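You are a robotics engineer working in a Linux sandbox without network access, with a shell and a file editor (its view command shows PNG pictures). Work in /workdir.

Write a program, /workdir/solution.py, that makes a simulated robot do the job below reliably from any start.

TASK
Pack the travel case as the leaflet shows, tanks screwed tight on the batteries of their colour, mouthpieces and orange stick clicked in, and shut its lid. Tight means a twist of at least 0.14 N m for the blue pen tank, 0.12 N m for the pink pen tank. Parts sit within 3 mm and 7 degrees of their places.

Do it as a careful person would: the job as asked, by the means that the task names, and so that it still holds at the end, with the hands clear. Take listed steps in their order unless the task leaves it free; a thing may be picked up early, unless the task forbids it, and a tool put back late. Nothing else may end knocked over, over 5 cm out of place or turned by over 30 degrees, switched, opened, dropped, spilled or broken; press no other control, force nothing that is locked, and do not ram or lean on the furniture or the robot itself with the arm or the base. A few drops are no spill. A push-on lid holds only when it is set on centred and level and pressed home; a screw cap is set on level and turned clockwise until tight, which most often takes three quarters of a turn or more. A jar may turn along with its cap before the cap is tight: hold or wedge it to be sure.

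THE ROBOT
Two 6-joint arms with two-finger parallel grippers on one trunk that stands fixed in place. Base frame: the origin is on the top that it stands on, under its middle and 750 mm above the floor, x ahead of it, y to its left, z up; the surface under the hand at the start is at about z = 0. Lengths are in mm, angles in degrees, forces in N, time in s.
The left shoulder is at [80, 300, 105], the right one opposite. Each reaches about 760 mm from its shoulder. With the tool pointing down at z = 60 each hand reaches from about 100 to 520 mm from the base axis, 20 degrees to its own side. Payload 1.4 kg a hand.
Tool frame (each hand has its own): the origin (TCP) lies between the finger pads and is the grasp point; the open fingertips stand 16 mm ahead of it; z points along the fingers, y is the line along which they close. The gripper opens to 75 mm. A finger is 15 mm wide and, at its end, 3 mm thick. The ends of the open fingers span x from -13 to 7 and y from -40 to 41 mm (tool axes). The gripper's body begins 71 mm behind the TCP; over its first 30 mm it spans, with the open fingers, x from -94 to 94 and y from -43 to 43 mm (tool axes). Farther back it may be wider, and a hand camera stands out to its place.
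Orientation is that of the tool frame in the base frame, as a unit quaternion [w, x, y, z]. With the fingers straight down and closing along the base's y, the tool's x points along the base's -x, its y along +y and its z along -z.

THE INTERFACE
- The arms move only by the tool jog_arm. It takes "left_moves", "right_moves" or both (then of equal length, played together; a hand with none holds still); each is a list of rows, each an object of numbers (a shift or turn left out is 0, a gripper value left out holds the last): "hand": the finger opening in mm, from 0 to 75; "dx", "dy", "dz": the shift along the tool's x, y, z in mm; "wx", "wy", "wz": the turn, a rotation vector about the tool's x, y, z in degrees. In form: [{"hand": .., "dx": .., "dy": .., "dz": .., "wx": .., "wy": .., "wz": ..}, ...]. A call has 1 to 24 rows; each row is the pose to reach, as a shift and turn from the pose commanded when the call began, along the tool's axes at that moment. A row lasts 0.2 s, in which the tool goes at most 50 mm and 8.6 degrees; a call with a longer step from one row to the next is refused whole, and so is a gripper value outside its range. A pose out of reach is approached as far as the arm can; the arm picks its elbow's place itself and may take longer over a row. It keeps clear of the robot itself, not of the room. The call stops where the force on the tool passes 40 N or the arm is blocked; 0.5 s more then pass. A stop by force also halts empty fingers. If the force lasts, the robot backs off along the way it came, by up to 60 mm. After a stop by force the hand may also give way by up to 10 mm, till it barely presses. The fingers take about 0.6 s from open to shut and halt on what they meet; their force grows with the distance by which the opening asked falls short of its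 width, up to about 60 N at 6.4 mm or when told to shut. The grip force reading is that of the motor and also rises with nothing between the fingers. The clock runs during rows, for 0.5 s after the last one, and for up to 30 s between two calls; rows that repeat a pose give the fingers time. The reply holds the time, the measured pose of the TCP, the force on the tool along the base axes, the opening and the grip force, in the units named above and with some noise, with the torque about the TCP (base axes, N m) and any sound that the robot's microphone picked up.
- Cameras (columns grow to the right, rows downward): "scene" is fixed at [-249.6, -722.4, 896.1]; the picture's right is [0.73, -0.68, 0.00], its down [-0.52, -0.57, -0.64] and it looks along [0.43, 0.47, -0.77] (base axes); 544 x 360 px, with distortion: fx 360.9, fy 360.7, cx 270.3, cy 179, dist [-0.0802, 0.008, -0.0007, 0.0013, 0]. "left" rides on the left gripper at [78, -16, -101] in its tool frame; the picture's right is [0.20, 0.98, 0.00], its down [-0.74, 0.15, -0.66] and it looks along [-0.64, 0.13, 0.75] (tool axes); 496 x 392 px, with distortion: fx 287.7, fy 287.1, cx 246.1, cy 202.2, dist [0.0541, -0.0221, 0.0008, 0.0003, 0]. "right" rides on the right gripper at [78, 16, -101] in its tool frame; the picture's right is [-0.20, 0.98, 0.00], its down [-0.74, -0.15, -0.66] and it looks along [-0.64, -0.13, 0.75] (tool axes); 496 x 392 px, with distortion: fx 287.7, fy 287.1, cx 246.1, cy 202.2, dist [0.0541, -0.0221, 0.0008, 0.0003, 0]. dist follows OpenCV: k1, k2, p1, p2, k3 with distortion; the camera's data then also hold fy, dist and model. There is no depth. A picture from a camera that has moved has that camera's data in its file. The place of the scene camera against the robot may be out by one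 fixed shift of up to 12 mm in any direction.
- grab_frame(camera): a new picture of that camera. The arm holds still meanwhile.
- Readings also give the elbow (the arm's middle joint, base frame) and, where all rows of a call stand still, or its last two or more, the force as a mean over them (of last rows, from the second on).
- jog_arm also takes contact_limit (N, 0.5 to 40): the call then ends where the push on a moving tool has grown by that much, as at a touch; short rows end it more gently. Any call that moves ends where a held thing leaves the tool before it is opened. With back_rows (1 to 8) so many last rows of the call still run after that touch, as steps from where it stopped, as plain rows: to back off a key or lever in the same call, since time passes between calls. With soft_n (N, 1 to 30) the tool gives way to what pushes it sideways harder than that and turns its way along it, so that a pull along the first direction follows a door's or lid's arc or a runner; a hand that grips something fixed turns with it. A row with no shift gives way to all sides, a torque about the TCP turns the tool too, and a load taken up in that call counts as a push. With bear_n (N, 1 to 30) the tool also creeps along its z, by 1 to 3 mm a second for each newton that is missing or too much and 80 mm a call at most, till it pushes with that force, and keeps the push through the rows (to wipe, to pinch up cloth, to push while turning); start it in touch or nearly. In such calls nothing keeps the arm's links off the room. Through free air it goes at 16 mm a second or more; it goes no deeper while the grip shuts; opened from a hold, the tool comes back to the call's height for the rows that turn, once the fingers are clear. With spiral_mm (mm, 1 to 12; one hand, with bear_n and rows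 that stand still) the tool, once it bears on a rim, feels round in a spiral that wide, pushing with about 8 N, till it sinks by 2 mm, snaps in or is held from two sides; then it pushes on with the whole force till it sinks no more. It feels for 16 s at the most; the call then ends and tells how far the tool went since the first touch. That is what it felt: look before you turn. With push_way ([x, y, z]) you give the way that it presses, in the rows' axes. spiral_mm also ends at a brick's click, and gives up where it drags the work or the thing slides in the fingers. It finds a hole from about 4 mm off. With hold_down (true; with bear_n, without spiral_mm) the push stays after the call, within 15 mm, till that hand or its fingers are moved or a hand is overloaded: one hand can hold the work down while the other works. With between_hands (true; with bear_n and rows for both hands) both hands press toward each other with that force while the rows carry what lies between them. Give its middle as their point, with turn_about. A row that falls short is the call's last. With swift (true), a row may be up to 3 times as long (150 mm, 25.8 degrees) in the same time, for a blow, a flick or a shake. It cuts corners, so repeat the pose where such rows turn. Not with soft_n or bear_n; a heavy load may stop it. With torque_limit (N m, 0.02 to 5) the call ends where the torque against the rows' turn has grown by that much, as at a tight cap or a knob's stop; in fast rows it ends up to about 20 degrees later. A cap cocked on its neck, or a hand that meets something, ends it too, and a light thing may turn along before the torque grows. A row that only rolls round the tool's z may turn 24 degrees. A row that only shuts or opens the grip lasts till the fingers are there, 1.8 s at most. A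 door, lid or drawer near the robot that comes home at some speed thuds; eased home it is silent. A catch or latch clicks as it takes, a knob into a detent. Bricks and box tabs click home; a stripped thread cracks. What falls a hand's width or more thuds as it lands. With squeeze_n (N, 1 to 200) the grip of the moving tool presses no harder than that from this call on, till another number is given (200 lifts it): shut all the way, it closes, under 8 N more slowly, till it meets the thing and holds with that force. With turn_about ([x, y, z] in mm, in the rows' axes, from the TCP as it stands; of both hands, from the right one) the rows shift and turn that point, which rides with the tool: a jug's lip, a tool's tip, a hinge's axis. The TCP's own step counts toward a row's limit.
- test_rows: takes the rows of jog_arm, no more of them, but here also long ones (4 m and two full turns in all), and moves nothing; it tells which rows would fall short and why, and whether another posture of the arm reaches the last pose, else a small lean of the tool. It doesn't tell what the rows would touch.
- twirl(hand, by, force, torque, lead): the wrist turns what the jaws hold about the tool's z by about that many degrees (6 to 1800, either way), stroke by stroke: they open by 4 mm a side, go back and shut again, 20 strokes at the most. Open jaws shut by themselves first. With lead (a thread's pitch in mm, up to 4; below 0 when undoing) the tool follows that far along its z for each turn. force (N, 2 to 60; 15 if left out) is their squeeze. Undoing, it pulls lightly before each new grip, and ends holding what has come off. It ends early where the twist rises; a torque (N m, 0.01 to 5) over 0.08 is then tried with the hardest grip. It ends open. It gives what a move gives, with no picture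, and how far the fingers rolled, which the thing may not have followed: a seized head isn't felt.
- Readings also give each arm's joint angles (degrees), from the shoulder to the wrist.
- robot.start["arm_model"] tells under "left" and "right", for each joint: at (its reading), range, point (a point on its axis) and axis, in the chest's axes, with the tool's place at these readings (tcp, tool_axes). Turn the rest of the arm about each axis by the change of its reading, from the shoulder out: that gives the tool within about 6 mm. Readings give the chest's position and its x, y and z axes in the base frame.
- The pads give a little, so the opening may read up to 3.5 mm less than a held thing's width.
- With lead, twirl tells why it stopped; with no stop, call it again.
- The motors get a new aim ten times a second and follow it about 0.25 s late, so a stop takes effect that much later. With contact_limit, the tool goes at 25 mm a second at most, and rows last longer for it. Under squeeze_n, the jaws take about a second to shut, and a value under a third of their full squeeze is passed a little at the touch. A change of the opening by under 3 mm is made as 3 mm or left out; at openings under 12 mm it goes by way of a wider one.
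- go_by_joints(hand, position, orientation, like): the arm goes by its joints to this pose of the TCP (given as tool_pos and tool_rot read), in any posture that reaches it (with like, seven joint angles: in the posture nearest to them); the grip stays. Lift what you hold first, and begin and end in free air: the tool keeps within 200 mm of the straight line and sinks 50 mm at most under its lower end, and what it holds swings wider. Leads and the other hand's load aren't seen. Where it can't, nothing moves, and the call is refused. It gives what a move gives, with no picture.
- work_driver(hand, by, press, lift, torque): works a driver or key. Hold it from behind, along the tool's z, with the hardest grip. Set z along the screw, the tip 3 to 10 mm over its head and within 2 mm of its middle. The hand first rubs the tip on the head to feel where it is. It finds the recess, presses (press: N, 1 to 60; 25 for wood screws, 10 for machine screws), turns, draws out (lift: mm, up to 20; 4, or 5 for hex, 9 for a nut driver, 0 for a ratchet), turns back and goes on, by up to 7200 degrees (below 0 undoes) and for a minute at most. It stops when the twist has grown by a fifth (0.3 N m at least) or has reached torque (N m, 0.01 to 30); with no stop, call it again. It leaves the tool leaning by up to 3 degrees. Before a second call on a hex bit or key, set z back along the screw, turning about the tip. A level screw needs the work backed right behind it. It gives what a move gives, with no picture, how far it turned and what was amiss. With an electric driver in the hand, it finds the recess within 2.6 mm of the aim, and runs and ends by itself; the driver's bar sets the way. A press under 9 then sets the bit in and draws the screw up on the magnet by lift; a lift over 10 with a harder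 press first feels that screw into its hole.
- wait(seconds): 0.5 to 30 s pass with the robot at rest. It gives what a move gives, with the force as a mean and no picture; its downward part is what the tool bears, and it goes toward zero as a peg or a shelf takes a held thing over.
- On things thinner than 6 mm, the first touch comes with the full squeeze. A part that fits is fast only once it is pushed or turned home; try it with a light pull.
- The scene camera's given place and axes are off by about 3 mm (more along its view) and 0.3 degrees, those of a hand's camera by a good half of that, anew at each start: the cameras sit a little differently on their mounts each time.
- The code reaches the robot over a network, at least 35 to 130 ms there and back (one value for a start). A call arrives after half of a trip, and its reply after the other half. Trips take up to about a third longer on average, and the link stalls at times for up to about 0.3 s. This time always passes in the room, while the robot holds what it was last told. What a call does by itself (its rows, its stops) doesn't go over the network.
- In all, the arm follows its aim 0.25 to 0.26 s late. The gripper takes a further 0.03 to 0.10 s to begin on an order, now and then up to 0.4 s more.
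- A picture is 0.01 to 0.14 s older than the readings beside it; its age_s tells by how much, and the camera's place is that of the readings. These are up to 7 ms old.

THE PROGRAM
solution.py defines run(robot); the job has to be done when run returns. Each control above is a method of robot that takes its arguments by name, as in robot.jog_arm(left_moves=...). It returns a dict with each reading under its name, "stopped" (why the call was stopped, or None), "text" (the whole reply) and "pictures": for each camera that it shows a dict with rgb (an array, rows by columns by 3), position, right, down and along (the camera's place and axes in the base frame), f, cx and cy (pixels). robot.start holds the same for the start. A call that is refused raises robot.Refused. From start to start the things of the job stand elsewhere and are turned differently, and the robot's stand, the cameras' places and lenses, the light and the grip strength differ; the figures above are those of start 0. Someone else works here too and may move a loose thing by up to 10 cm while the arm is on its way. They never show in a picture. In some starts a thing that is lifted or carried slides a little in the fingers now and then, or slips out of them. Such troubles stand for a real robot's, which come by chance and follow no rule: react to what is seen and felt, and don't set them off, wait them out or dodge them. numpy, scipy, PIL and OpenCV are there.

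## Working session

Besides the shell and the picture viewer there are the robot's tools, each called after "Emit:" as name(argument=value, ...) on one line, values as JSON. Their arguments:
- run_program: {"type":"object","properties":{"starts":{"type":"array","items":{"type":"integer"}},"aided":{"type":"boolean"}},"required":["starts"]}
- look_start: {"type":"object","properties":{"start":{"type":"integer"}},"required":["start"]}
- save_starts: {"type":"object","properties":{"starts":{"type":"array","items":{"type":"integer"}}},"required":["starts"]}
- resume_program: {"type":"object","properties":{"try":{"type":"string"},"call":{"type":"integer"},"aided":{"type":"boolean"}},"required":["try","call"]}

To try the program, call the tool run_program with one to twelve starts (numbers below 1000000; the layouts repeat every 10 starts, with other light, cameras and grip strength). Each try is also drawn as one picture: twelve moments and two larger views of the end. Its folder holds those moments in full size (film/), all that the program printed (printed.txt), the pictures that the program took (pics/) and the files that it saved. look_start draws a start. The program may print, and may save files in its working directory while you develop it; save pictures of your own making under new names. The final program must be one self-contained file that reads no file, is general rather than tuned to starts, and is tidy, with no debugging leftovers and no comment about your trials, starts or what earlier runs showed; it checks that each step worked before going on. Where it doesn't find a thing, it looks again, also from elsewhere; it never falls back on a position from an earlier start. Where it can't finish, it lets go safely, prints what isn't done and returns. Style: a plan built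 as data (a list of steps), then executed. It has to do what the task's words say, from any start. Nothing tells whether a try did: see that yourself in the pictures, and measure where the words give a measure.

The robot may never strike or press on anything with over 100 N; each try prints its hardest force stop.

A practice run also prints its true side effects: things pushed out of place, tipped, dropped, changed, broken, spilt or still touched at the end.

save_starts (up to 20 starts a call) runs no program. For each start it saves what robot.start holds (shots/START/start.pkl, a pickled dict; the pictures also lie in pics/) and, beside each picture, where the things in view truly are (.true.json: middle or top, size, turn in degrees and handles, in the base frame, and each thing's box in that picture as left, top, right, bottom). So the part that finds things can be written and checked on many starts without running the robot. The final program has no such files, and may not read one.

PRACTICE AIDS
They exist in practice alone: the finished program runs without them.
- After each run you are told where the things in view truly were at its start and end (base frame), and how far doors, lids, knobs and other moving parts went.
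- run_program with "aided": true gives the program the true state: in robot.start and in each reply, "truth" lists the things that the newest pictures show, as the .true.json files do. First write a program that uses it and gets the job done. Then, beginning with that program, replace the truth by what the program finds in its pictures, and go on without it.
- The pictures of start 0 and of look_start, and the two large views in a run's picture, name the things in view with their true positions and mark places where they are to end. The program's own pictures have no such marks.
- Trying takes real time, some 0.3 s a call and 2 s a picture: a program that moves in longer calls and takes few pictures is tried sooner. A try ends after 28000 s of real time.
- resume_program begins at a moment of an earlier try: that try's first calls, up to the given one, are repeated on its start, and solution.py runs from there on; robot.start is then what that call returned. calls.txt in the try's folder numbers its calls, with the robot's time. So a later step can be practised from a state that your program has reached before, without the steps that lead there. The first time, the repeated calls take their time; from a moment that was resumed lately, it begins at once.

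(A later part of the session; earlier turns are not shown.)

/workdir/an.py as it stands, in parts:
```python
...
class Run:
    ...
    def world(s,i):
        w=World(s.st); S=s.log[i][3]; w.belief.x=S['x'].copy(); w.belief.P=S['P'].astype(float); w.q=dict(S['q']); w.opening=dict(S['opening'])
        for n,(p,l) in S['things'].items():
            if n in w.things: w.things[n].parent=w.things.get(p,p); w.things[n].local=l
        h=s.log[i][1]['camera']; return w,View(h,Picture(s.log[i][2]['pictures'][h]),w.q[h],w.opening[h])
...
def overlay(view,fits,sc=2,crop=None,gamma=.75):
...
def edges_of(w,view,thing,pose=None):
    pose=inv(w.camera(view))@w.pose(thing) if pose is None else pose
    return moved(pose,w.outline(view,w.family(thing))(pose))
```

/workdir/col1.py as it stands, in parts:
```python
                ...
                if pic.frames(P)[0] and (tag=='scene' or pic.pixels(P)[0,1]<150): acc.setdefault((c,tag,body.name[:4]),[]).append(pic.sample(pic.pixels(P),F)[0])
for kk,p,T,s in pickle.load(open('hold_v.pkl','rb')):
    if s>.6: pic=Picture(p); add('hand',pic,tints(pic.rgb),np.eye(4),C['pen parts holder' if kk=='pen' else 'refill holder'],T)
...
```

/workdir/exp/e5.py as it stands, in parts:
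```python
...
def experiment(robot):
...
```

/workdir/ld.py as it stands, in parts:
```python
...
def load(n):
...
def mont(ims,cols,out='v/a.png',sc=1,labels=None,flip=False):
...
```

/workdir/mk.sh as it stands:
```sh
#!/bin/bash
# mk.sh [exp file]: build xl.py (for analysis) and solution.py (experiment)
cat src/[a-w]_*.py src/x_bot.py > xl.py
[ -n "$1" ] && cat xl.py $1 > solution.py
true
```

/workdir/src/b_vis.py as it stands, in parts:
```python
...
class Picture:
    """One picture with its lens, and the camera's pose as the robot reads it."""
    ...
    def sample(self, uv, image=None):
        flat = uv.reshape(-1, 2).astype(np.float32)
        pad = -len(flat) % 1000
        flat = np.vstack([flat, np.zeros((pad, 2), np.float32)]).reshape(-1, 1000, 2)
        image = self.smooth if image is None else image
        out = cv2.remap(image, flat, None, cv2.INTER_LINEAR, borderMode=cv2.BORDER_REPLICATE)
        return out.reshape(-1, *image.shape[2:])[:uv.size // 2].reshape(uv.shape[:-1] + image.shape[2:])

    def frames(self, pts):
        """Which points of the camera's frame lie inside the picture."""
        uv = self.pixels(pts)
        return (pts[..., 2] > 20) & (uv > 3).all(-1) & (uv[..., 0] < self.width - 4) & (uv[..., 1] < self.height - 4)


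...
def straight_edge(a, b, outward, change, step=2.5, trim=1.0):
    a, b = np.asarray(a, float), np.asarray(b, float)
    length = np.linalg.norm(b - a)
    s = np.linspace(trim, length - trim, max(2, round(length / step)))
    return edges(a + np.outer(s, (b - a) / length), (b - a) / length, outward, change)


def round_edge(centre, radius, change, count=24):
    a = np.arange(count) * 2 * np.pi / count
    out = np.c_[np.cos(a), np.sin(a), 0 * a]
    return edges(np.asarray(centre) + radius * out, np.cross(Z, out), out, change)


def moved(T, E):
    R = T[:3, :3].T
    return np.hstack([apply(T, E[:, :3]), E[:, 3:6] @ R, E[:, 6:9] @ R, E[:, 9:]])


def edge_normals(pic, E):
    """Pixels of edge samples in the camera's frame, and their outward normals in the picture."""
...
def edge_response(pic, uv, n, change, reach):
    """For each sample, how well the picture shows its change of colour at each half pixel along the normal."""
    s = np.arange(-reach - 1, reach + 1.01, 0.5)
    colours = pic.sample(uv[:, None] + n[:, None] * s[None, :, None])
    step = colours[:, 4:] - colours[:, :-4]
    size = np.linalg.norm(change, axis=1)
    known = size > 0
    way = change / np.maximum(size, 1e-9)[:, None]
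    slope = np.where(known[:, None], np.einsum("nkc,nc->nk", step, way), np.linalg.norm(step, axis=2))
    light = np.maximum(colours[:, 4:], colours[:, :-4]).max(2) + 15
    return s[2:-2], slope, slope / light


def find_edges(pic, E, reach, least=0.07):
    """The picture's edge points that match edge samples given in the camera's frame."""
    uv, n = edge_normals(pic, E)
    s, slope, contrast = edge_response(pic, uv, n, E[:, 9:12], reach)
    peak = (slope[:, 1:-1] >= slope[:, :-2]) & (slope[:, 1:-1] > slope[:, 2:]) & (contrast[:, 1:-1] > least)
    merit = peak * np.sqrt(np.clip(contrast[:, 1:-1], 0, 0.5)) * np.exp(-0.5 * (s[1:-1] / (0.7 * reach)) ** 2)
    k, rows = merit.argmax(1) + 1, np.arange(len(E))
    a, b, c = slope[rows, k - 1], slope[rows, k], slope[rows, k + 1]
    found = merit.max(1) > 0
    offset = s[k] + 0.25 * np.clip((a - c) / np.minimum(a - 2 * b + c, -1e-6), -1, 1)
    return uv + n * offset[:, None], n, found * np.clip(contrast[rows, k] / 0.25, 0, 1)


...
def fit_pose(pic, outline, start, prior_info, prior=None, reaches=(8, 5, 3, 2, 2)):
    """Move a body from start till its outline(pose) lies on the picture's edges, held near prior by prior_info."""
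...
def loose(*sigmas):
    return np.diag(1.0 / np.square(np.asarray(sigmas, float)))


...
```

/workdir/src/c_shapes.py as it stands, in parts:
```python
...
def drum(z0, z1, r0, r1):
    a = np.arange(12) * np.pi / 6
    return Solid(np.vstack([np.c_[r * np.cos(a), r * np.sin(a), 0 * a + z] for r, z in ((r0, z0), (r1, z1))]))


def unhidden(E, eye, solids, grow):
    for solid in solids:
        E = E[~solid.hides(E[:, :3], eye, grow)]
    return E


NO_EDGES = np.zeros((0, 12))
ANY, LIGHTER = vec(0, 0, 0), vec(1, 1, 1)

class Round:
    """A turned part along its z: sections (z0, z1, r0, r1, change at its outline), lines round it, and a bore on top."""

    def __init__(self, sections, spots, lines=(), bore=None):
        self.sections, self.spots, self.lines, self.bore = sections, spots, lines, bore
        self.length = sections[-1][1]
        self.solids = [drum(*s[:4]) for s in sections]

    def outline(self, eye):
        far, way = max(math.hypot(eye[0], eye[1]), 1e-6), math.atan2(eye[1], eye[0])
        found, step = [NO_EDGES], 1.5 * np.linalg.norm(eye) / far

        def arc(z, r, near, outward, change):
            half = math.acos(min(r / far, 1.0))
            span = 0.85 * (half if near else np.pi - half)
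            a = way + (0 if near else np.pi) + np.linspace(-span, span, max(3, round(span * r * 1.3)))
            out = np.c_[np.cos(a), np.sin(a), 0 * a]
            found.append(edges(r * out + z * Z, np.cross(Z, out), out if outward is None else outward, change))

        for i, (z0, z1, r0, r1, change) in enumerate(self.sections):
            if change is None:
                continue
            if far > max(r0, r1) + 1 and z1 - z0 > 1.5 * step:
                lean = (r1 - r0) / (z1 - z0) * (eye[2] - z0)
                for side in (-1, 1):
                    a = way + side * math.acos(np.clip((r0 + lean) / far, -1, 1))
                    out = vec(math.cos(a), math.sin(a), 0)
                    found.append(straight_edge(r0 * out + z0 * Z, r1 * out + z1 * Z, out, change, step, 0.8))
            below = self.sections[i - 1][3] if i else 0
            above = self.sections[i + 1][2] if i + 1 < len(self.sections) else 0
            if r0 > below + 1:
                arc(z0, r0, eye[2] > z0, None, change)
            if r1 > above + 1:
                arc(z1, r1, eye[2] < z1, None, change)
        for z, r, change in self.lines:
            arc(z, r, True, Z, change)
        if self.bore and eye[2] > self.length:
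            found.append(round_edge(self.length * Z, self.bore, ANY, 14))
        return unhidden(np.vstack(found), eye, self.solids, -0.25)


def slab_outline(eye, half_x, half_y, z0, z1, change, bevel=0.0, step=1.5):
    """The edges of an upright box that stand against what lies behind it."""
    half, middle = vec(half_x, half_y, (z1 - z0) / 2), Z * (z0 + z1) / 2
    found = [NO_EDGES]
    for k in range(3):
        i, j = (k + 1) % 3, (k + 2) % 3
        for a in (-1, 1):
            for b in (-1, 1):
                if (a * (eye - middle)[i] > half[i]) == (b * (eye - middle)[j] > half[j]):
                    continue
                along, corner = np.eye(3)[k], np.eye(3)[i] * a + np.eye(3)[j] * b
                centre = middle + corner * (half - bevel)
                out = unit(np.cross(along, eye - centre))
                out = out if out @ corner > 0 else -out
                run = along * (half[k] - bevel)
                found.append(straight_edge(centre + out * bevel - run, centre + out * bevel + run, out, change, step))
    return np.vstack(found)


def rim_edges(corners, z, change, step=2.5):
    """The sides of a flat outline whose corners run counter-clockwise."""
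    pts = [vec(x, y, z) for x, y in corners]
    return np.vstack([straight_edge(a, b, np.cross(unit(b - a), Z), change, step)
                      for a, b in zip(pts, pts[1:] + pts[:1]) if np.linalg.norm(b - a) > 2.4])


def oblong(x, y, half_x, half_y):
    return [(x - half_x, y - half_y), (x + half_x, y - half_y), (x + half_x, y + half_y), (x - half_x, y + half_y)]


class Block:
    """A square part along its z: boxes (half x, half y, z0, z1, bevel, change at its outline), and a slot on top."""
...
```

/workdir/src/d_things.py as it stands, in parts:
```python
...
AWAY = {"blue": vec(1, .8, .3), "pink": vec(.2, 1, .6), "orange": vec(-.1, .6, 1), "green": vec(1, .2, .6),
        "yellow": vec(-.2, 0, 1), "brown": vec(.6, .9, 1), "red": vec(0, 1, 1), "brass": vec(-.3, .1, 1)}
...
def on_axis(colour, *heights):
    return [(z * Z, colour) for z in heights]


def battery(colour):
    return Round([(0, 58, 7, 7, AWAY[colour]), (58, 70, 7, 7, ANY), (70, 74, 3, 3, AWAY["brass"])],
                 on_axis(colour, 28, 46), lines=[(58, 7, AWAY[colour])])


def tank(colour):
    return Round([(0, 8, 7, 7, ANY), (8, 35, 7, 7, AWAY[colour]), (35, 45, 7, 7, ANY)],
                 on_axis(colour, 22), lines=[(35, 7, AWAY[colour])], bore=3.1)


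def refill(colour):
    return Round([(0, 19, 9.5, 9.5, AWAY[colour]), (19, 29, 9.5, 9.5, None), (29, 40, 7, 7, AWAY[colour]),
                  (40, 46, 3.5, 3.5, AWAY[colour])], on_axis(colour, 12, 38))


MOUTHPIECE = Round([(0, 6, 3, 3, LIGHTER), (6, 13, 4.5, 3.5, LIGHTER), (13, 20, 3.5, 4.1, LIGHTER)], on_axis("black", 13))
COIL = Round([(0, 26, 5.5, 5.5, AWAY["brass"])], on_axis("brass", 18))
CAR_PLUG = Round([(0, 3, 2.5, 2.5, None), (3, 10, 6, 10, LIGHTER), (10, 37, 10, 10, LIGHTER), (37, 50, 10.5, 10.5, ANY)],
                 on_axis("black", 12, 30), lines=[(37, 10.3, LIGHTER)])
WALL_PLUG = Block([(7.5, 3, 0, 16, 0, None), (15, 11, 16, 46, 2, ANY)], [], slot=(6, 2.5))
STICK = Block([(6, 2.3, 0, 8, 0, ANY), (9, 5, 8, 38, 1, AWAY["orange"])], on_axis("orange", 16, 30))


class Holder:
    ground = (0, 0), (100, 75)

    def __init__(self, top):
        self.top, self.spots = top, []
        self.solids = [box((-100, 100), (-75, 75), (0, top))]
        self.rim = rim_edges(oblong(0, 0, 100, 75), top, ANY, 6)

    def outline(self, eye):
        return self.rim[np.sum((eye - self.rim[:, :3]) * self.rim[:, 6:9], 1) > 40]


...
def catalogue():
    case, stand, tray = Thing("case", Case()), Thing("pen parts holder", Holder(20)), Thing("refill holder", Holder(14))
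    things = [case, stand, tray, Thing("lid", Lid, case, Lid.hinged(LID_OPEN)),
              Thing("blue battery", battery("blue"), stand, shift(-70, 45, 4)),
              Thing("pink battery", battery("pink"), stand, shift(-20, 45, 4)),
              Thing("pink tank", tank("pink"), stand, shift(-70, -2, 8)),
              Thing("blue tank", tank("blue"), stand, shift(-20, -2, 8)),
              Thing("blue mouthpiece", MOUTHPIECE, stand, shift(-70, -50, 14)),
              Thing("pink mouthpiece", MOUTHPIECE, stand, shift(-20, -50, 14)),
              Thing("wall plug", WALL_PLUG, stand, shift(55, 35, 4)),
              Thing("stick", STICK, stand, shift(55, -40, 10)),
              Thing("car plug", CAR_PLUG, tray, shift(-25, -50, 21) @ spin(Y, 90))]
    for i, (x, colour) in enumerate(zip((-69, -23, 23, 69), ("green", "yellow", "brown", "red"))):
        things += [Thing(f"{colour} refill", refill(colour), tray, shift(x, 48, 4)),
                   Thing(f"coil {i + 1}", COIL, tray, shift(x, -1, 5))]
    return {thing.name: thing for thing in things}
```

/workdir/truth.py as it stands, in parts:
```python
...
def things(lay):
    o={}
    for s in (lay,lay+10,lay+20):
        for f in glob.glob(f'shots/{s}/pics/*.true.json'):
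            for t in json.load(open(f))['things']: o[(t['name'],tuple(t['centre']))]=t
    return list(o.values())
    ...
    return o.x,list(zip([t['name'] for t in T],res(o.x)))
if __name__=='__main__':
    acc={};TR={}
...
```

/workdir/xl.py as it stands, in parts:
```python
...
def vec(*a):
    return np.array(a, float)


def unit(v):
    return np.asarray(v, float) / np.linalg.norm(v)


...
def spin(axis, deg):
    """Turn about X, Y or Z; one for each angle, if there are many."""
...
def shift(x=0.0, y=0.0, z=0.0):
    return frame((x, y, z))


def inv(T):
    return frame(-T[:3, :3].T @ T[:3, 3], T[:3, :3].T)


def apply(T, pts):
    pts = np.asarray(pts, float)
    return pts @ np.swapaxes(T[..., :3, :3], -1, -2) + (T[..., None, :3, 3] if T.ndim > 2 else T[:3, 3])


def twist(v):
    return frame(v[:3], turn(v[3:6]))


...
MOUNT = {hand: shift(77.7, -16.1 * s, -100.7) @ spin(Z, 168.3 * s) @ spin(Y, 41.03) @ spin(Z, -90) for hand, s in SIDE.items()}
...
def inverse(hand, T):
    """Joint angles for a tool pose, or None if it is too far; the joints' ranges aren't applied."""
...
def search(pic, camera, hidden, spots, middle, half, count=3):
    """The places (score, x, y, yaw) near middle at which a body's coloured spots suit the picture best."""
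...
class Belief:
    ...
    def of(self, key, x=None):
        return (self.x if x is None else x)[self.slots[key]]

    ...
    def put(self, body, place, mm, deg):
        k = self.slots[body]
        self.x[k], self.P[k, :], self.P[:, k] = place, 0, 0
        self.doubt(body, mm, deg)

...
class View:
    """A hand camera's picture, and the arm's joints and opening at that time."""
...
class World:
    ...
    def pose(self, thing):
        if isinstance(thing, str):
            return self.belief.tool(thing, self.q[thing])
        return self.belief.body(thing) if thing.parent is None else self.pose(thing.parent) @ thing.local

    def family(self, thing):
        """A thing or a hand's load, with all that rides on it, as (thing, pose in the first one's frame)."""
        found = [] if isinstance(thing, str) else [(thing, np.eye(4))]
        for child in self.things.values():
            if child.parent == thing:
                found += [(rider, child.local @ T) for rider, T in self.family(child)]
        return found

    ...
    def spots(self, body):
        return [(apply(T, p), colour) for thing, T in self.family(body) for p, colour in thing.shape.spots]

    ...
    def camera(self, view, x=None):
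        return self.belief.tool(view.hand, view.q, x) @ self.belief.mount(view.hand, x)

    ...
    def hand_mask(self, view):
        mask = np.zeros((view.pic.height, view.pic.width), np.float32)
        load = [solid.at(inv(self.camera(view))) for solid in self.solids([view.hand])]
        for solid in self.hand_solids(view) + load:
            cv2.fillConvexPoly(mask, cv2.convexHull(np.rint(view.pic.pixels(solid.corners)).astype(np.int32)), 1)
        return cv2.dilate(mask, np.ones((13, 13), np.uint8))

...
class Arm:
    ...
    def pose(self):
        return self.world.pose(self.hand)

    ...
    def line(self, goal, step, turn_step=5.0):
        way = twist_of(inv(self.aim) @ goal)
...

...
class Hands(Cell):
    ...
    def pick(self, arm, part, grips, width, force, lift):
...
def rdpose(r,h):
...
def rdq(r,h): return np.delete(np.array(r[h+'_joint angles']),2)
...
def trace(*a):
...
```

View /workdir/v/a.png

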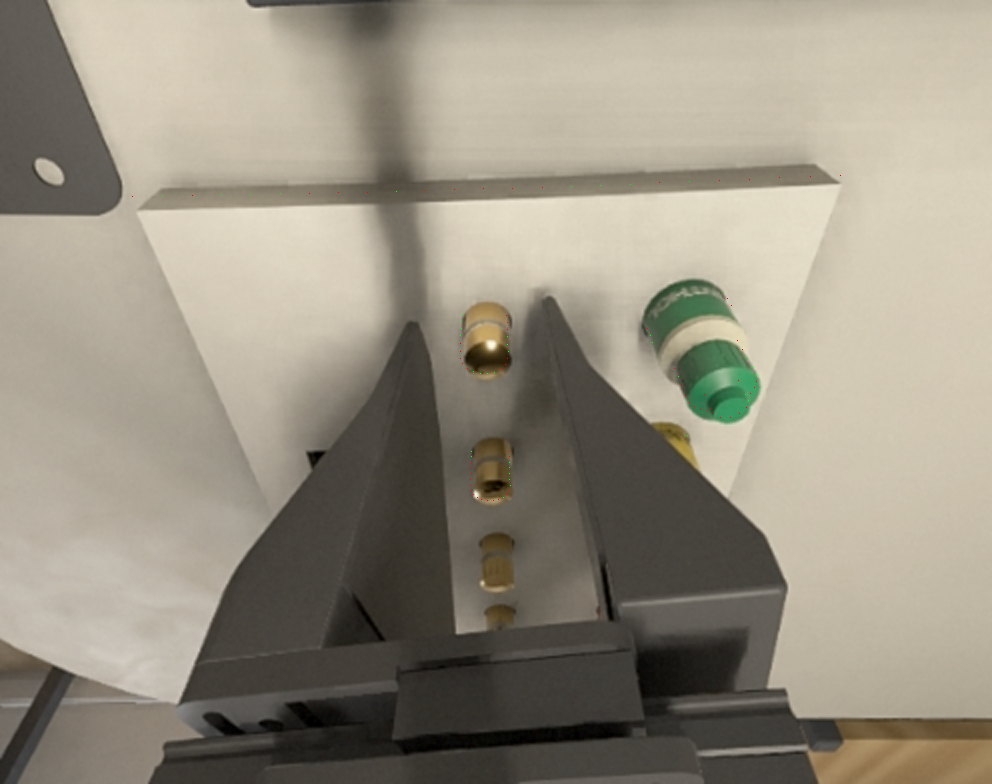

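```bash
cd /workdir && python3 - <<'E'
s=open('src/c_shapes.py').read()
a=s.index('class Round:'); b=s.index('def slab_outline')
s=s[:a]+'''class Round:
    """A turned part along its z: sections (z0, z1, r0, r1, change at its outline), lines round it, and a bore on top."""

    def __init__(self, sections, spots, lines=(), bore=None):
        self.sections, self.spots, self.lines, self.bore = sections, spots, lines, bore
        self.length = sections[-1][1]
        self.solids = [drum(*s[:4]) for s in sections]
        profile = [(0, 0, None)]
        for z0, z1, r0, r1, change in sections:
            profile += [(r0, z0, change)] * ((r0, z0) != profile[-1][:2]) + [(r1, z1, change)]
        profile.append((0, self.length, None))
        normals = [unit((b[1] - a[1], a[0] - b[0])) for a, b in zip(profile, profile[1:])]
        self.corners = [(r, z, change, m, n) for (r, z, change), m, n in zip(profile[1:], normals, normals[1:])
                        if change is not None and m[0] * n[1] - m[1] * n[0] > 0.05]

    def outline(self, eye):
        far, way = max(math.hypot(eye[0], eye[1]), 1e-6), math.atan2(eye[1], eye[0])
        found, step = [NO_EDGES], 1.2 * np.linalg.norm(eye) / far

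        def ring(r, z):
            E = round_edge(z * Z, r, ANY, round(5 * r))
            return E, np.c_[E[:, 6:9] @ eye - r, np.full(len(E), eye[2] - z)]

        for z0, z1, r0, r1, change in self.sections:
            tangent = (r0 + (r1 - r0) / (z1 - z0) * (eye[2] - z0)) / far
            if change is not None and abs(tangent) < 0.95 and z1 - z0 > 1.5 * step:
                for a in (way - math.acos(tangent), way + math.acos(tangent)):
                    out = vec(math.cos(a), math.sin(a), 0)
                    found.append(straight_edge(r0 * out + z0 * Z, r1 * out + z1 * Z, out, change, step, step / 2))
        for r, z, change, m, n in self.corners:
            E, sight = ring(r, z)
            E[:, 6:9], E[:, 9:] = E[:, 6:9] * (m + n)[0] + Z * (m + n)[1], change
            found.append(E[(sight @ m > 0) != (sight @ n > 0)])
        for z, r, change in self.lines:
            E, sight = ring(r, z)
            E[:, 6:9], E[:, 9:] = Z, change
            found.append(E[sight[:, 0] > 0.3 * np.linalg.norm(sight, axis=1)])
        if self.bore and eye[2] > self.length:
            found.append(round_edge(self.length * Z, self.bore, ANY, 14))
        return unhidden(np.vstack(found), eye, self.solids, -0.25)


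'''+s[b:]
open('src/c_shapes.py','w').write(s)
s=open('src/b_vis.py').read()
s=s.replace('''    colours = pic.sample(uv[:, None] + n[:, None] * s[None, :, None])
''','''    across, along = uv[:, None] + n[:, None] * s[None, :, None], n[:, None, ::-1] * vec(1, -1)
    colours = sum(pic.sample(across + k * along) for k in (-1.2, 0, 1.2)) / 3
''').replace("least=0.07","least=0.04")
open('src/b_vis.py','w').write(s)
s=open('src/d_things.py').read()
s=s.replace('''        self.rim = rim_edges(oblong(0, 0, 100, 75), top, ANY, 6)

    def outline(self, eye):
        return self.rim[np.sum((eye - self.rim[:, :3]) * self.rim[:, 6:9], 1) > 40]
''','''        self.rim = rim_edges(oblong(0, 0, 100, 75), top, ANY, 3.5)

    def outline(self, eye):
        return self.rim
''')
s=s.replace('(40, 46, 3.5, 3.5, AWAY[colour])','(40, 46, 3.5, 3.5, None)')
s=s.replace('COIL = Round([(0, 26, 5.5, 5.5, AWAY["brass"])]','COIL = Round([(0, 24, 5.5, 5.5, AWAY["brass"]), (24, 26, 5.5, 3, AWAY["brass"])]')
open('src/d_things.py','w').write(s)
E
./mk.sh; cat > dims.py <<'E'
from an import *
import collections
def views():
    for n,st in RUNS:
        R=Run(n,st)
        for a,i in enumerate(R.pics):
            w,v=R.world(i); yield (n,st,i),w,v
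def stats(w,v,thing,T,acc):
    "T camera-frame pose of thing"
    E=w.outline(v,[(thing,np.eye(4))])(T)
    if not len(E): return
    M=moved(T,E); uv,n=edge_normals(v.pic,M); t,n,wt=find_edges(v.pic,M,4); r=np.sum((t-uv)*n,1)*M[:,2]/v.pic.f[0]
    nm=thing.name.split()[-1] if not thing.name.startswith(('coil','car','pen','refill')) else thing.name.split()[0]
    for e,a,b in zip(E,r,wt):
        if isinstance(thing.shape,Round):
            if abs(e[5])>.3: k='side %d'%max(s[0] for s in thing.shape.sections if s[0]<=e[2])
            else: k='ring z%.1f r%.1f %s'%(e[2],math.hypot(e[0],e[1]),'far' if e[:2]@inv(T)[:2,3]<0 else 'near')
        elif isinstance(thing.shape,Block): k='dir%d '%np.abs(e[3:6]).argmax()+('z%d'%round(e[2]) if abs(e[5])<.5 else '')+(' slot' if abs(e[0])<6.5 and abs(e[1])<3 and e[2]>40 else '')
        else: k='rim %d %s'%(np.abs(e[6:9]).argmax(),'near' if (inv(T)[:3,3]-e[:3])@e[6:9]>0 else 'far')
        acc[nm,k].append((a,b))
def report(acc):
    last=None
    for k in sorted(acc):
        a=np.array(acc[k]); g=a[a[:,1]>0]
        if len(g)>15: print(('\n'+k[0]+': ' if k[0]!=last else '')+'[%s n%d f%.1f %+.2f±%.2f]'%(k[1],len(a),len(g)/len(a),np.median(g[:,0]),1.48*np.median(np.abs(g[:,0]-np.median(g[:,0])))),end=' '); last=k[0]
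    print()
if __name__=='__main__':
    acc=collections.defaultdict(list); sh=[]; RUNS=[(11,2),(11,7),(12,0)]
    L=[]
    for key,w,v in views():
        for b in w.bodies[1:]:
            if v.pic.frames(apply(inv(w.camera(v)),w.pose(b)[:3,3])[None])[0] and np.linalg.norm(w.camera(v)[:2,3]-w.pose(b)[:2,3])<170:
                w.belief.put(b,w.belief.of(b),60,30)
                g=search(v.pic,w.camera(v),w.hand_mask(v),w.spots(b),w.belief.of(b),(60,60),1)[0][1:]; L.append((w,v,b,inv(w.camera(v))@shift(*g[:2])@spin(Z,g[2])))
    st=load(6)[0]
    for kk,p,T,s in pickle.load(open('hold_v.pkl','rb')):
        if s>.55:
            w=World(st); h=p['hand']; b=w.bodies[1 if kk=='pen' else 2]; v=View(h,Picture(p),inverse(h,p['T']@inv(MOUNT[h])),75); L.append((w,v,b,T))
    for w,v,b,T in L:
        for o in w.bodies: w.belief.put(o,(5000,0,0),1,1)
        f=fit_pose(v.pic,w.outline(v,w.family(b)),T,loose(20,20,20,5,5,5),reaches=(8,8,6,5,4,3,2,2)); sh.append(round(f.share,2))
        if f.share<.4: continue
        w.pose=(lambda T,b,w,v:(lambda t:(w.camera(v)@T if t is b else World.pose(w,t))))(f.pose,b,w,v)
        for t,Lc in w.family(b): stats(w,v,t,f.pose@Lc,acc)
    print(sh); report(acc)
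E
python3 dims.py
```

```text
[0.8, 0.74, 0.79, 0.72, 0.87, 0.74, 0.84, 0.73, 0.81, 0.25, 0.85, 0.34, 0.52, 0.6, 0.86, 0.75, 0.75, 0.76, 0.67, 0.73, 0.71, 0.64, 0.65, 0.67, 0.6, 0.41, 0.79, 0.73, 0.72, 0.82, 0.81, 0.88, 0.8, 0.83, 0.79, 0.72, 0.76, 0.89, 0.81, 0.74, 0.83, 0.72, 0.69, 0.7, 0.75, 0.76, 0.72, 0.77, 0.79, 0.78, 0.74, 0.68, 0.68]

battery: [ring z58.0 r7.0 near n675 f0.9 -1.24±0.38] [ring z70.0 r7.0 far n981 f1.0 -0.07±0.15] [ring z70.0 r7.0 near n47 f1.0 -0.11±0.17] [ring z74.0 r3.0 far n435 f1.0 -0.04±0.54] [side 0 n2075 f1.0 -0.35±0.23] [side 58 n571 f1.0 -0.20±0.20] [side 70 n143 f1.0 +0.02±0.51] 
car: [ring z10.0 r10.0 far n20 f1.0 -0.51±0.71] [ring z3.0 r6.0 far n91 f1.0 -0.07±0.43] [ring z3.0 r6.0 near n70 f1.0 -0.01±0.31] [ring z37.0 r10.3 near n306 f1.0 +0.57±0.30] [ring z37.0 r10.5 far n64 f1.0 -0.63±0.42] [ring z37.0 r10.5 near n60 f1.0 -0.13±0.17] [ring z50.0 r10.5 far n22 f1.0 -1.03±0.58] [ring z50.0 r10.5 near n274 f1.0 -0.76±0.38] [side 10 n552 f1.0 -0.70±0.41] [side 3 n167 f1.0 -0.17±0.30] [side 37 n267 f1.0 -0.26±0.36] 
coil: [ring z24.0 r5.5 far n790 f1.0 -0.04±0.44] [ring z24.0 r5.5 near n34 f1.0 -0.11±0.20] [side 0 n664 f1.0 -0.15±0.59] 
mouthpiece: [ring z20.0 r4.1 far n578 f1.0 +0.20±0.15] [ring z20.0 r4.1 near n112 f1.0 +0.34±0.17] [side 13 n282 f1.0 +0.25±0.16] [side 6 n268 f1.0 +0.38±0.22] 
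pen: [rim 0 far n1222 f1.0 +0.02±0.13] [rim 0 near n515 f1.0 +0.03±0.06] [rim 1 far n2548 f1.0 +0.04±0.10] [rim 1 near n136 f1.0 +0.09±0.11] 
plug: [dir0 z17 n217 f1.0 -0.33±0.17] [dir0 z18 n142 f1.0 -0.20±0.42] [dir0 z44 n241 f1.0 -0.39±0.64] [dir0 z45 n294 f1.0 -0.57±0.39] [dir0 z46 slot n512 f1.0 -0.09±0.12] [dir1 z17 n126 f1.0 -0.38±0.63] [dir1 z18 n120 f0.9 -0.24±0.35] [dir1 z44 n72 f1.0 -0.80±0.76] [dir1 z45 n187 f1.0 -0.49±0.52] [dir1 z46 n60 f1.0 -0.11±0.16] [dir1 z46 slot n204 f1.0 +0.14±0.22] [dir2  n929 f1.0 -0.43±0.46] 
refill: [rim 0 far n756 f1.0 -0.08±0.17] [rim 0 near n129 f0.9 -0.03±0.11] [rim 1 far n889 f1.0 -0.08±0.22] [rim 1 near n181 f1.0 +0.01±0.06] [ring z40.0 r7.0 far n728 f1.0 +0.14±0.22] [ring z40.0 r7.0 near n34 f0.9 +0.21±0.16] [side 0 n416 f1.0 +0.06±0.37] [side 29 n581 f1.0 +0.28±0.20] 
stick: [dir0 z37 n213 f1.0 -0.18±0.27] [dir0 z38 n22 f1.0 -0.45±0.20] [dir1 z37 n60 f1.0 -0.25±0.38] [dir1 z38 n36 f1.0 -0.70±0.31] [dir2  n860 f1.0 -0.47±0.23] 
tank: [ring z35.0 r7.0 near n511 f0.9 +1.17±0.40] [ring z45.0 r3.1 far n439 f1.0 -0.10±0.15] [ring z45.0 r3.1 near n433 f1.0 -0.21±0.20] [ring z45.0 r7.0 far n1079 f1.0 -0.06±0.11] [ring z45.0 r7.0 near n49 f1.0 -0.11±0.15] [side 35 n443 f1.0 -0.27±0.26] [side 8 n1001 f0.9 -0.61±0.63] 
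```

```bash
cd /workdir && python3 - <<'E'
s=open('src/d_things.py').read()
a=s.index('def battery'); b=s.index('class Holder')
s=s[:a]+'''def battery(colour):
    return Round([(0, 56.2, 6.65, 6.65, AWAY[colour]), (56.2, 70, 6.9, 6.9, ANY), (70, 74, 3, 3, AWAY["brass"])],
                 on_axis(colour, 28, 46), lines=[(56.2, 6.9, AWAY[colour])])


def tank(colour):
    return Round([(0, 8, 6.9, 6.9, ANY), (8, 36.7, 6.55, 6.55, AWAY[colour]), (36.7, 45, 6.9, 6.9, ANY)],
                 on_axis(colour, 22), lines=[(36.7, 6.9, AWAY[colour])], bore=2.95)


def refill(colour):
    return Round([(0, 19, 9.5, 9.5, AWAY[colour]), (19, 29, 9.5, 9.5, None), (29, 40, 7.2, 7.2, AWAY[colour]),
                  (40, 46, 3.5, 3.5, None)], on_axis(colour, 12, 38))


MOUTHPIECE = Round([(0, 6, 3, 3, LIGHTER), (6, 13, 4.6, 4, LIGHTER), (13, 20, 4, 4.3, LIGHTER)], on_axis("black", 13))
COIL = Round([(0, 24, 5.35, 5.35, AWAY["brass"]), (24, 26, 5.35, 3, AWAY["brass"])], on_axis("brass", 18))
CAR_PLUG = Round([(0, 3, 2.5, 2.5, None), (3, 10, 6, 9.4, LIGHTER), (10, 37.6, 9.4, 9.4, LIGHTER), (37.6, 49.4, 10.3, 10.3, ANY)],
                 on_axis("black", 12, 30), lines=[(37.6, 10.3, LIGHTER)])
WALL_PLUG = Block([(7.5, 3, 0, 16, 0, None), (14.6, 10.6, 16, 46, 2, ANY)], [], slot=(6.1, 2.4))
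STICK = Block([(6, 2.3, 0, 8, 0, ANY), (8.6, 4.6, 8, 38, 1, AWAY["orange"])], on_axis("orange", 16, 30))


'''+s[b:]
s=s.replace("shift(-25, -50, 21)","shift(-25.1, -50, 21)")
open('src/d_things.py','w').write(s)
s=open('src/c_shapes.py').read()
s=s.replace('''            profile += [(r0, z0, change)] * ((r0, z0) != profile[-1][:2]) + [(r1, z1, change)]''','''            profile += [(r0, z0, change)] * (abs(r0 - profile[-1][0]) > 0.5) + [(r1, z1, change)]''')
open('src/c_shapes.py','w').write(s)
E
./mk.sh exp/e5.py; python3 dims.py;  python3 fake.py 0; rm log.pkl
```

```text
[0.89, 0.81, 0.85, 0.89, 0.95, 0.81, 0.86, 0.83, 0.85, 0.37, 0.93, 0.35, 0.52, 0.58, 0.89, 0.84, 0.88, 0.89, 0.85, 0.86, 0.83, 0.84, 0.84, 0.79, 0.7, 0.46, 0.91, 0.88, 0.83, 0.92, 0.91, 0.93, 0.89, 0.9, 0.8, 0.8, 0.86, 0.96, 0.92, 0.79, 0.89, 0.86, 0.82, 0.83, 0.85, 0.84, 0.85, 0.87, 0.87, 0.86, 0.92, 0.89, 0.89]

battery: [ring z56.2 r6.9 near n657 f0.8 -0.42±0.17] [ring z70.0 r6.9 far n955 f1.0 -0.02±0.12] [ring z70.0 r6.9 near n58 f1.0 -0.03±0.13] [ring z74.0 r3.0 far n436 f1.0 -0.08±0.53] [side 0 n1989 f1.0 +0.00±0.18] [side 56 n667 f1.0 -0.09±0.18] [side 70 n143 f1.0 -0.01±0.56] 
car: [ring z3.0 r6.0 far n92 f1.0 -0.16±0.33] [ring z3.0 r6.0 near n71 f1.0 -0.08±0.21] [ring z37.6 r10.3 far n77 f1.0 -0.19±0.38] [ring z37.6 r10.3 near n363 f1.0 +0.13±0.17] [ring z49.4 r10.3 far n22 f1.0 -0.20±0.57] [ring z49.4 r10.3 near n276 f1.0 -0.15±0.21] [side 10 n574 f1.0 -0.18±0.27] [side 3 n152 f1.0 +0.00±0.26] [side 37 n244 f1.0 -0.05±0.32] 
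coil: [ring z24.0 r5.3 far n304 f1.0 +0.05±0.38] [ring z24.0 r5.4 far n446 f1.0 +0.17±0.32] [ring z24.0 r5.4 near n21 f1.0 -0.06±0.22] [side 0 n669 f1.0 -0.02±0.49] 
mouthpiece: [ring z20.0 r4.3 far n636 f1.0 +0.01±0.10] [ring z20.0 r4.3 near n69 f1.0 +0.10±0.18] [side 13 n281 f1.0 -0.09±0.16] [side 6 n286 f1.0 +0.01±0.14] 
pen: [rim 0 far n1237 f1.0 +0.02±0.12] [rim 0 near n515 f1.0 +0.02±0.06] [rim 1 far n2564 f1.0 +0.03±0.09] [rim 1 near n136 f1.0 +0.10±0.11] 
plug: [dir0 z17 n217 f1.0 +0.02±0.17] [dir0 z18 n142 f1.0 +0.10±0.41] [dir0 z44 n240 f1.0 +0.04±0.57] [dir0 z45 n295 f1.0 -0.23±0.34] [dir0 z46 slot n512 f1.0 -0.01±0.10] [dir1 z17 n115 f0.9 -0.10±0.44] [dir1 z18 n110 f1.0 +0.07±0.50] [dir1 z44 n66 f1.0 -0.54±0.94] [dir1 z45 n172 f1.0 -0.15±0.39] [dir1 z46 n55 f1.0 +0.05±0.12] [dir1 z46 slot n204 f1.0 +0.07±0.15] [dir2  n931 f1.0 +0.05±0.39] 
refill: [rim 0 far n756 f1.0 -0.10±0.14] [rim 0 near n129 f0.9 -0.02±0.11] [rim 1 far n883 f1.0 -0.12±0.18] [rim 1 near n181 f1.0 +0.07±0.07] [ring z40.0 r7.2 far n766 f1.0 +0.04±0.20] [ring z40.0 r7.2 near n31 f0.9 -0.05±0.16] [side 0 n420 f1.0 +0.05±0.39] [side 29 n581 f1.0 +0.07±0.18] 
stick: [dir0 z37 n183 f1.0 +0.08±0.22] [dir0 z38 n20 f1.0 -0.22±0.18] [dir1 z37 n60 f1.0 -0.00±0.12] [dir1 z38 n37 f1.0 -0.32±0.22] [dir2  n858 f1.0 +0.01±0.14] 
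tank: [ring z36.7 r6.9 near n501 f0.8 +0.12±0.16] [ring z45.0 r2.9 far n223 f1.0 +0.03±0.15] [ring z45.0 r2.9 near n233 f1.0 -0.04±0.17] [ring z45.0 r3.0 far n216 f1.0 +0.01±0.11] [ring z45.0 r3.0 near n200 f1.0 -0.01±0.17] [ring z45.0 r6.9 far n1047 f1.0 +0.01±0.11] [ring z45.0 r6.9 near n109 f1.0 +0.03±0.10] [side 36 n361 f1.0 -0.16±0.23] [side 8 n1066 f0.9 -0.19±0.59] 
0 calls 161 pics 76 robot s 280 cpu 9.5
```

```bash
cd /workdir && sed -i 's/56\.2/55.6/g' src/d_things.py && ./mk.sh exp/e5.py && python3 fake.py 0 && rm log.pkl
```

```text
0 calls 161 pics 76 robot s 280 cpu 9.1
```

Emit:
run_program(starts=[0], aided=true)

```text
start 0: the program ran to its end; ended at 353 s after 281 calls; force stops 0; side effects: refill menthol is still touched; picture: runs/013_start0/film.png
truly, at the start (base frame, mm): travel case middle [213.0, -240.0, 11.0], turned -87.0 degrees; blue pen battery middle [207.0, 108.0, 41.0], turned -92.0 degrees; pink pen battery middle [205.0, 58.0, 41.0], turned -92.0 degrees; white wall plug middle [192.0, -17.0, 27.0], turned 178.0 degrees; short car plug middle [132.0, -492.0, 21.0], turned -178.0 degrees; tobacco refill middle [231.0, -511.0, 27.0], turned -88.0 degrees; brass pen coil middle [179.0, -421.0, 18.0], turned -88.0 degrees; menthol refill middle [227.0, -420.0, 27.0], turned -88.0 degrees; brass pen coil middle [180.0, -467.0, 18.0], turned -88.0 degrees; vanilla refill middle [229.0, -465.0, 27.0], turned -88.0 degrees; brass pen coil middle [182.0, -513.0, 18.0], turned -88.0 degrees; cherry refill middle [233.0, -557.0, 27.0], turned -88.0 degrees; brass pen coil middle [184.0, -559.0, 18.0], turned -88.0 degrees; blue pen tank middle [158.0, 60.0, 31.0], turned -92.0 degrees; pink pen tank middle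 [160.0, 110.0, 31.0], turned -92.0 degrees; orange charging stick middle [117.0, -14.0, 29.0], turned 178.0 degrees
truly, at the end (base frame, mm): travel case middle [228.0, -245.0, 11.0], turned -80.0 degrees; blue pen battery middle [207.0, 108.0, 41.0], turned -92.0 degrees; pink pen battery middle [205.0, 58.0, 41.0], turned -92.0 degrees; white wall plug middle [192.0, -17.0, 27.0], turned 178.0 degrees; short car plug middle [132.0, -492.0, 21.0], turned -178.0 degrees; tobacco refill middle [269.0, -326.0, 34.0], turned 107.0 degrees; brass pen coil middle [278.0, -174.0, 35.0], turned 91.0 degrees; menthol refill middle [249.0, -325.0, 49.0], turned 147.0 degrees; brass pen coil middle [285.0, -205.0, 27.0], turned -43.0 degrees; vanilla refill middle [229.0, -465.0, 27.0], turned -88.0 degrees; brass pen coil middle [271.0, -247.0, 28.0], turned -171.0 degrees; cherry refill middle [233.0, -557.0, 27.0], turned -88.0 degrees; brass pen coil middle [184.0, -559.0, 18.0], turned -88.0 degrees; blue pen tank middle [158.0, 60.0, 31.0], turned -92.0 degrees; black mouthpiece middle [112.0, 111.0, 24.0], turned -92.0 degrees; pink pen tank middle [160.0, 110.0, 31.0], turned -92.0 degrees
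truly, parts that move: travel case lid turns from 0 (shut) to 112 (open) degrees: 112 at the start, 112 to 112 on the way, 112 at the end
line 1315, in run | line 1350, in experiment | line 1327, in peg | line 1250, in see <run_path>.Trouble: the case isn't where it was
```

```bash
cd /workdir && sed -n '18,200p' runs/013_start0/trace.txt | grep -v '^  \|^$\|Trace\| sight ' | cut -c1-190 | head -90
```

```text
32 fingers right 0.87 89 [1.98 1.31 2.03]
32 wide refill holder 0.94 486 1.42
34 fingers right 0.97 99 [1.95 1.34 2.03]
39 part coil 1 0.71 17 [0.06 -0.04 0.00 0.01 0.03 -0.00] tool miss [-0.71 0.20 -0.58 0.03 -0.16 0.25]
46 part coil 1 0.58 15 [0.45 -0.22 0.01 0.07 0.17 -0.00] tool miss [-0.79 -0.24 -0.78 -0.05 -0.16 0.02]
50 grip 9.90 [-0.49 -0.51 -0.18 0.18 -0.14 -0.16]
52 load coil 1 0.47 7 [0.03 -0.26 0.01 0.08 -0.06 -0.00] [0.13 0.65 30.98] [0.09 -0.29 -57.30]
60 load coil 1 0.71 10 [-0.16 -0.26 -0.04 0.05 -0.02 0.00] [0.33 0.42 31.02] [0.12 -0.33 -57.30]
60 at 25 [0.17 0.25] [0.20 0.25 25.00]
69 load coil 1 0.53 8 [-0.28 -0.37 -0.06 0.02 -0.02 -0.00] [0.68 0.10 31.08] [0.15 -0.35 -57.30]
69 at 4 [1.28 -0.34] [-0.34 1.56 4.15]
75 load coil 1 0.53 10 [-2.15 0.48 -0.55 -0.09 -0.41 -0.00] [2.71 0.95 31.64] [0.54 -0.19 -57.30]
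75 at 4 [0.32 -0.11] [2.19 -0.18 3.43]
81 load coil 1 0.52 11 [-1.19 0.19 -0.28 -0.01 -0.16 0.00] [3.84 1.35 31.93] [0.70 -0.15 -57.30]
81 at 2 [0.16 -0.21] [1.54 -0.44 2.01]
82 ready [-0.03 0.00 1.30] [-1.50 -1.00 -0.20] 9.60
83 step [-0.20 1.08 0.92] [-0.30 -1.10 0.60] 9.60
84 step [-1.11 2.01 -0.64] [0.90 -0.50 0.80] 9.60
85 step [-1.15 2.24 -1.45] [0.20 0.30 2.60] 9.60
86 step [-1.24 2.35 -1.65] [0.60 -0.10 5.00] 9.60
87 load coil 1 0.00 0 [0.08 0.43 0.00 -0.14 0.03 -0.00] [3.68 1.75 31.93] [0.65 -0.02 -57.30]
87 in [-0.87 2.36 -1.46] [0.60 -0.10 5.00] 9.60
91 set 0.44 [-56.91 60.34 24.68]
96 part coil 2 0.54 13 [0.00 -0.03 -0.00 0.02 0.00 -0.00] tool miss [-0.79 -0.31 -0.86 0.28 -0.23 0.52]
101 part coil 2 0.62 16 [0.28 -0.10 0.01 0.04 0.10 0.00] tool miss [-0.13 0.27 -0.91 0.01 0.09 0.26]
103 grip 9.60 [0.11 -0.47 0.63 0.16 0.02 -0.16]
105 load coil 2 0.36 5 [-0.50 -0.36 -0.17 0.04 -0.59 -0.00] [0.35 0.56 29.92] [0.52 -0.08 -57.30]
108 load coil 2 0.36 5 [-0.18 0.14 -0.03 0.03 0.16 -0.00] [-0.06 0.99 29.79] [-0.23 -0.21 -57.30]
108 at 25 [0.51 0.83] [1.28 -0.26 23.95]
111 load coil 2 0.50 8 [-1.22 0.14 -0.33 -0.02 -0.28 0.00] [0.96 1.18 30.09] [0.20 -0.08 -57.30]
111 at 4 [0.22 0.12] [-2.24 -0.46 3.55]
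115 load coil 2 0.31 5 [0.02 0.08 0.01 0.00 0.01 -0.00] [0.93 1.25 30.08] [0.18 -0.08 -57.30]
115 at 4 [0.28 0.35] [0.39 0.17 3.73]
118 load coil 2 0.63 12 [-2.13 0.34 -0.54 0.01 -0.38 0.00] [3.00 1.90 30.63] [0.57 -0.02 -57.30]
118 at 2 [0.34 -0.73] [-1.71 0.73 2.20]
120 ready [-0.24 0.03 1.50] [-1.00 -0.20 -0.30] 9.60
121 bear [0.29 0.29 -0.67] [1.40 0.40 6.20] 9.60
121 
122 load coil 2 0.00 0 [-0.00 0.00 0.00 -0.00 -0.00 -0.00] [3.00 1.90 30.63] [0.57 -0.02 -57.30]
122 in [0.06 -0.33 -0.64] [1.40 0.40 6.20] 9.60
126 set 0.17 [-23.94 57.67 21.36]
131 part coil 3 0.75 18 [0.09 0.07 0.00 -0.03 0.04 -0.00] tool miss [1.22 0.20 -0.05 -0.51 -0.09 0.09]
138 part coil 3 0.69 18 [0.36 -0.08 0.01 -0.00 0.13 0.00] tool miss [-0.57 -0.73 0.07 0.14 0.18 0.04]
141 grip 9.60 [0.28 0.13 2.75 -0.22 0.47 -0.00]
143 load coil 3 0.55 6 [0.30 0.16 0.08 0.01 0.04 0.00] [-0.64 0.08 28.52] [0.18 0.25 -57.30]
147 load coil 3 0.42 5 [-0.35 -0.40 -0.11 0.05 -0.31 -0.00] [-0.23 -0.25 28.63] [0.49 0.25 -57.30]
147 at 25 [0.87 0.80] [-0.73 -0.58 23.97]
156 load coil 3 0.71 12 [-2.34 -0.37 -0.59 0.03 -0.41 -0.00] [2.13 -0.21 29.25] [0.90 0.28 -57.29]
156 at 4 [0.63 -0.76] [-2.66 0.24 4.16]
165 load coil 3 0.61 11 [-1.23 0.88 -0.34 -0.10 -0.29 -0.00] [3.19 0.86 29.61] [1.17 0.44 -57.29]
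165 at 4 [0.63 0.86] [-1.80 -0.20 2.80]
174 load coil 3 0.62 13 [-1.69 0.24 -0.41 -0.35 -0.26 -0.00] [4.80 1.38 30.05] [1.36 0.83 -57.28]
174 at 2 [1.19 -0.27] [-1.56 -0.13 1.69]
176 ready [0.22 0.05 1.51] [-0.50 -0.70 1.00] 9.60
177    ! jog_arm [[the right tool went since the first touch [0.50 0.00 0.00]]]
177 bear [-0.23 2.58 -1.28] [0.00 1.10 7.60] 9.60
177 
178 load coil 3 0.00 0 [-0.00 -1.28 0.13 0.93 0.37 -0.01] [5.03 0.12 29.91] [1.15 -0.15 -57.29]
178 in [-2.18 1.98 -0.81] [0.00 1.10 7.60] 9.60
182 set 0.09 [5.94 59.80 23.91]
187 part brown refill 0.91 30 [0.06 0.00 0.00 0.03 0.04 -0.00] tool miss [0.49 -0.47 -0.56 -0.03 0.39 0.42]
199 part brown refill 0.90 26 [0.07 0.01 0.01 0.03 0.05 -0.00] tool miss [0.29 0.54 0.84 -0.04 0.02 -0.13]
203 grip 13.60 [-0.06 0.10 0.16 -0.00 -0.14 0.32]
205 load brown refill 0.97 34 [1.36 -0.03 0.23 0.81 -1.55 -0.00] [-1.70 0.10 47.14] [1.54 -0.85 -57.27]
210 load brown refill 0.60 21 [0.26 -0.14 -0.01 0.15 -0.83 0.00] [-1.97 -0.03 47.15] [2.38 -1.00 -57.24]
210 at 25 [0.69 0.02] [0.43 0.31 24.69]
219 load brown refill 0.64 23 [0.04 -0.10 -0.01 0.16 -0.14 0.00] [-2.01 -0.13 47.16] [2.52 -1.16 -57.23]
219 at 4 [1.05 -0.32] [-1.39 0.05 4.16]
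228 load brown refill 0.64 23 [0.00 -0.05 -0.01 0.21 0.04 0.00] [-2.01 -0.18 47.17] [2.47 -1.37 -57.23]
228 at 4 [0.75 -0.26] [-0.69 0.48 4.16]
234 load brown refill 0.64 23 [-0.11 -0.12 -0.00 -0.15 0.19 -0.00] [-1.91 -0.31 47.18] [2.29 -1.23 -57.24]
234 at 2 [0.29 0.37] [-0.06 0.11 1.35]
234 ready [-0.06 0.11 1.35] [-0.60 -0.30 -0.70] 13.30
235 step [-0.28 0.92 1.21] [0.20 0.50 -0.30] 13.30
236 step [-0.63 2.87 0.69] [1.30 -1.10 2.10] 13.30
237 step [-0.22 2.66 -0.31] [-1.80 -0.30 1.80] 13.30
238 step [0.21 2.98 -0.37] [0.40 0.50 4.00] 13.30
239 step [0.01 3.08 -0.47] [-1.10 1.10 6.20] 13.30
240 step [0.32 3.07 -0.56] [-0.50 1.20 8.20] 13.30
241 step [0.34 3.27 -0.66] [0.40 1.20 10.10] 13.30
242 load brown refill 0.42 5 [0.12 0.62 -0.06 -0.33 -0.29 -0.00] [-2.03 0.32 47.22] [2.59 -0.90 -57.23]
242 in [0.10 2.36 -0.62] [0.40 1.20 10.10] 13.30
246 set 0.21 [88.10 56.33 22.84]
252 part green refill 0.73 24 [-0.19 0.21 0.01 -0.13 -0.14 0.00] tool miss [-0.92 1.15 0.75 -0.12 -0.23 -0.36]
259 part green refill 0.79 23 [-0.30 0.24 0.01 -0.17 -0.16 0.00] tool miss [0.19 -0.01 -0.61 0.37 -0.09 -0.17]
261 grip 13.00 [-0.58 -0.31 0.27 -0.20 -0.35 -0.01]
263 load green refill 0.76 28 [-1.04 1.32 0.36 -0.51 -0.16 0.00] [-0.67 -0.49 46.05] [-0.71 0.27 -57.29]
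268 load green refill 0.59 22 [-0.11 0.03 -0.02 -0.02 0.15 0.00] [-0.77 -0.44 46.08] [-0.61 0.17 -57.30]
268 at 25 [0.36 0.37] [0.29 -0.73 24.38]
277 wide case 0.77 189 2.09
```

```bash
cd /workdir && python3 -c "import matplotlib; print(matplotlib.__version__)"; cat > fr1.py <<'E'
from an import *
def series(R,h,upto=10**9):
    aim=rdpose(R.st,h); q=rdq(R.st,h); out=[]
    for i,e in enumerate(R.log[:upto]):
        if e[0]=='jog_arm' and h+'_moves' in e[1]:
            if 'bear_n' in e[1] or e[2]['stopped']: break
            r=e[1][h+'_moves'][-1]; a0=inverse(h,aim); aim=aim@twist([r.get(k,0) for k in('dx','dy','dz','wx','wy','wz')])
            q1=rdq(e[2],h); out.append((i,q,q1,a0,inverse(h,aim),len(e[1][h+'_moves']))); q=q1
    return out
def scatter(sets,xr,yr,W=300,H=260):
    im=np.full((H,W,3),255,np.uint8); f=lambda x,y:(int((x-xr[0])/(xr[1]-xr[0])*W),int((yr[1]-y)/(yr[1]-yr[0])*H))
    for g in np.arange(-5,5.1,.5): cv2.line(im,f(g,yr[0]),f(g,yr[1]),(0,0,0) if g==0 else (225,)*3); cv2.line(im,f(xr[0],g),f(xr[1],g),(0,0,0) if g==0 else (225,)*3)
    for P,c in sets:
        for x,y in P: cv2.circle(im,f(x,y),2,c,-1)
    return im
if __name__=='__main__':
    R=Run(13); S=[s for s in series(R,'right') if s[0]>33]; ims=[]
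    for j in range(6):
        ims.append(scatter([([(s[4][j]-s[1][j],s[2][j]-s[1][j]) for s in S if s[5]==1],(255,0,0)),([(np.sign(s[2][j]-s[1][j])*1.3+.1*np.random.rand(),s[4][j]-s[2][j]) for s in S if abs(s[2][j]-s[1][j])>1],(0,0,255))],(-1.5,1.5),(-1.3,1.3)))
    o=[]
    for i in (51,74,204,233):
        w,v=R.world(i); p=[t for t in w.things.values() if t.parent=='right'][0]; o.append(overlay(v,[edges_of(w,v,p)],4,(205,95,285,205)))
    cv2.imwrite('v/a.png',np.vstack([np.hstack(ims[:3]),np.hstack(ims[3:])])[:,:,::-1]); mont(o,4,'v/b.png')
    for i in (120,176): print(R.log[i][2]['clock']-R.log[i-1][2]['clock'],R.log[i][2]['text'][:60],R.log[i][2]['text'][-200:])
E
python3 fr1.py
```

```text
1.1999999999999886 clock: 181.7
left_tool_pos: [274.0, 355.7, 294.8]
left_tool_ 2]
right_elbow: [44.8, -303.0, 367.0]
right joints allow a turn about the tool's z of: [10.0, -230.0]
chest position: [-0.1, 0.1, 105.1]
chest axes: [[1.0, 0.0, 0.0], [0.0, 1.0, 0.0], [0.0, 0.0, 1.0]]
17.599999999999994 clock: 251.6
left_tool_pos: [273.7, 355.8, 294.9]
left_tool_  tool's z of: [20.0, -220.0]
the right tool went since the first touch: [0.5, 0.0, 0.0]
chest position: [-0.1, 0.1, 105.1]
chest axes: [[1.0, 0.0, 0.0001], [0.0, 1.0, -0.0001], [-0.0001, 0.0001, 1.0]]Traceback (most recent call last):
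  File "<string>", line 1, in <module>
    import matplotlib; print(matplotlib.__version__)
    ^^^^^^^^^^^^^^^^^
ModuleNotFoundError: No module named 'matplotlib'
```

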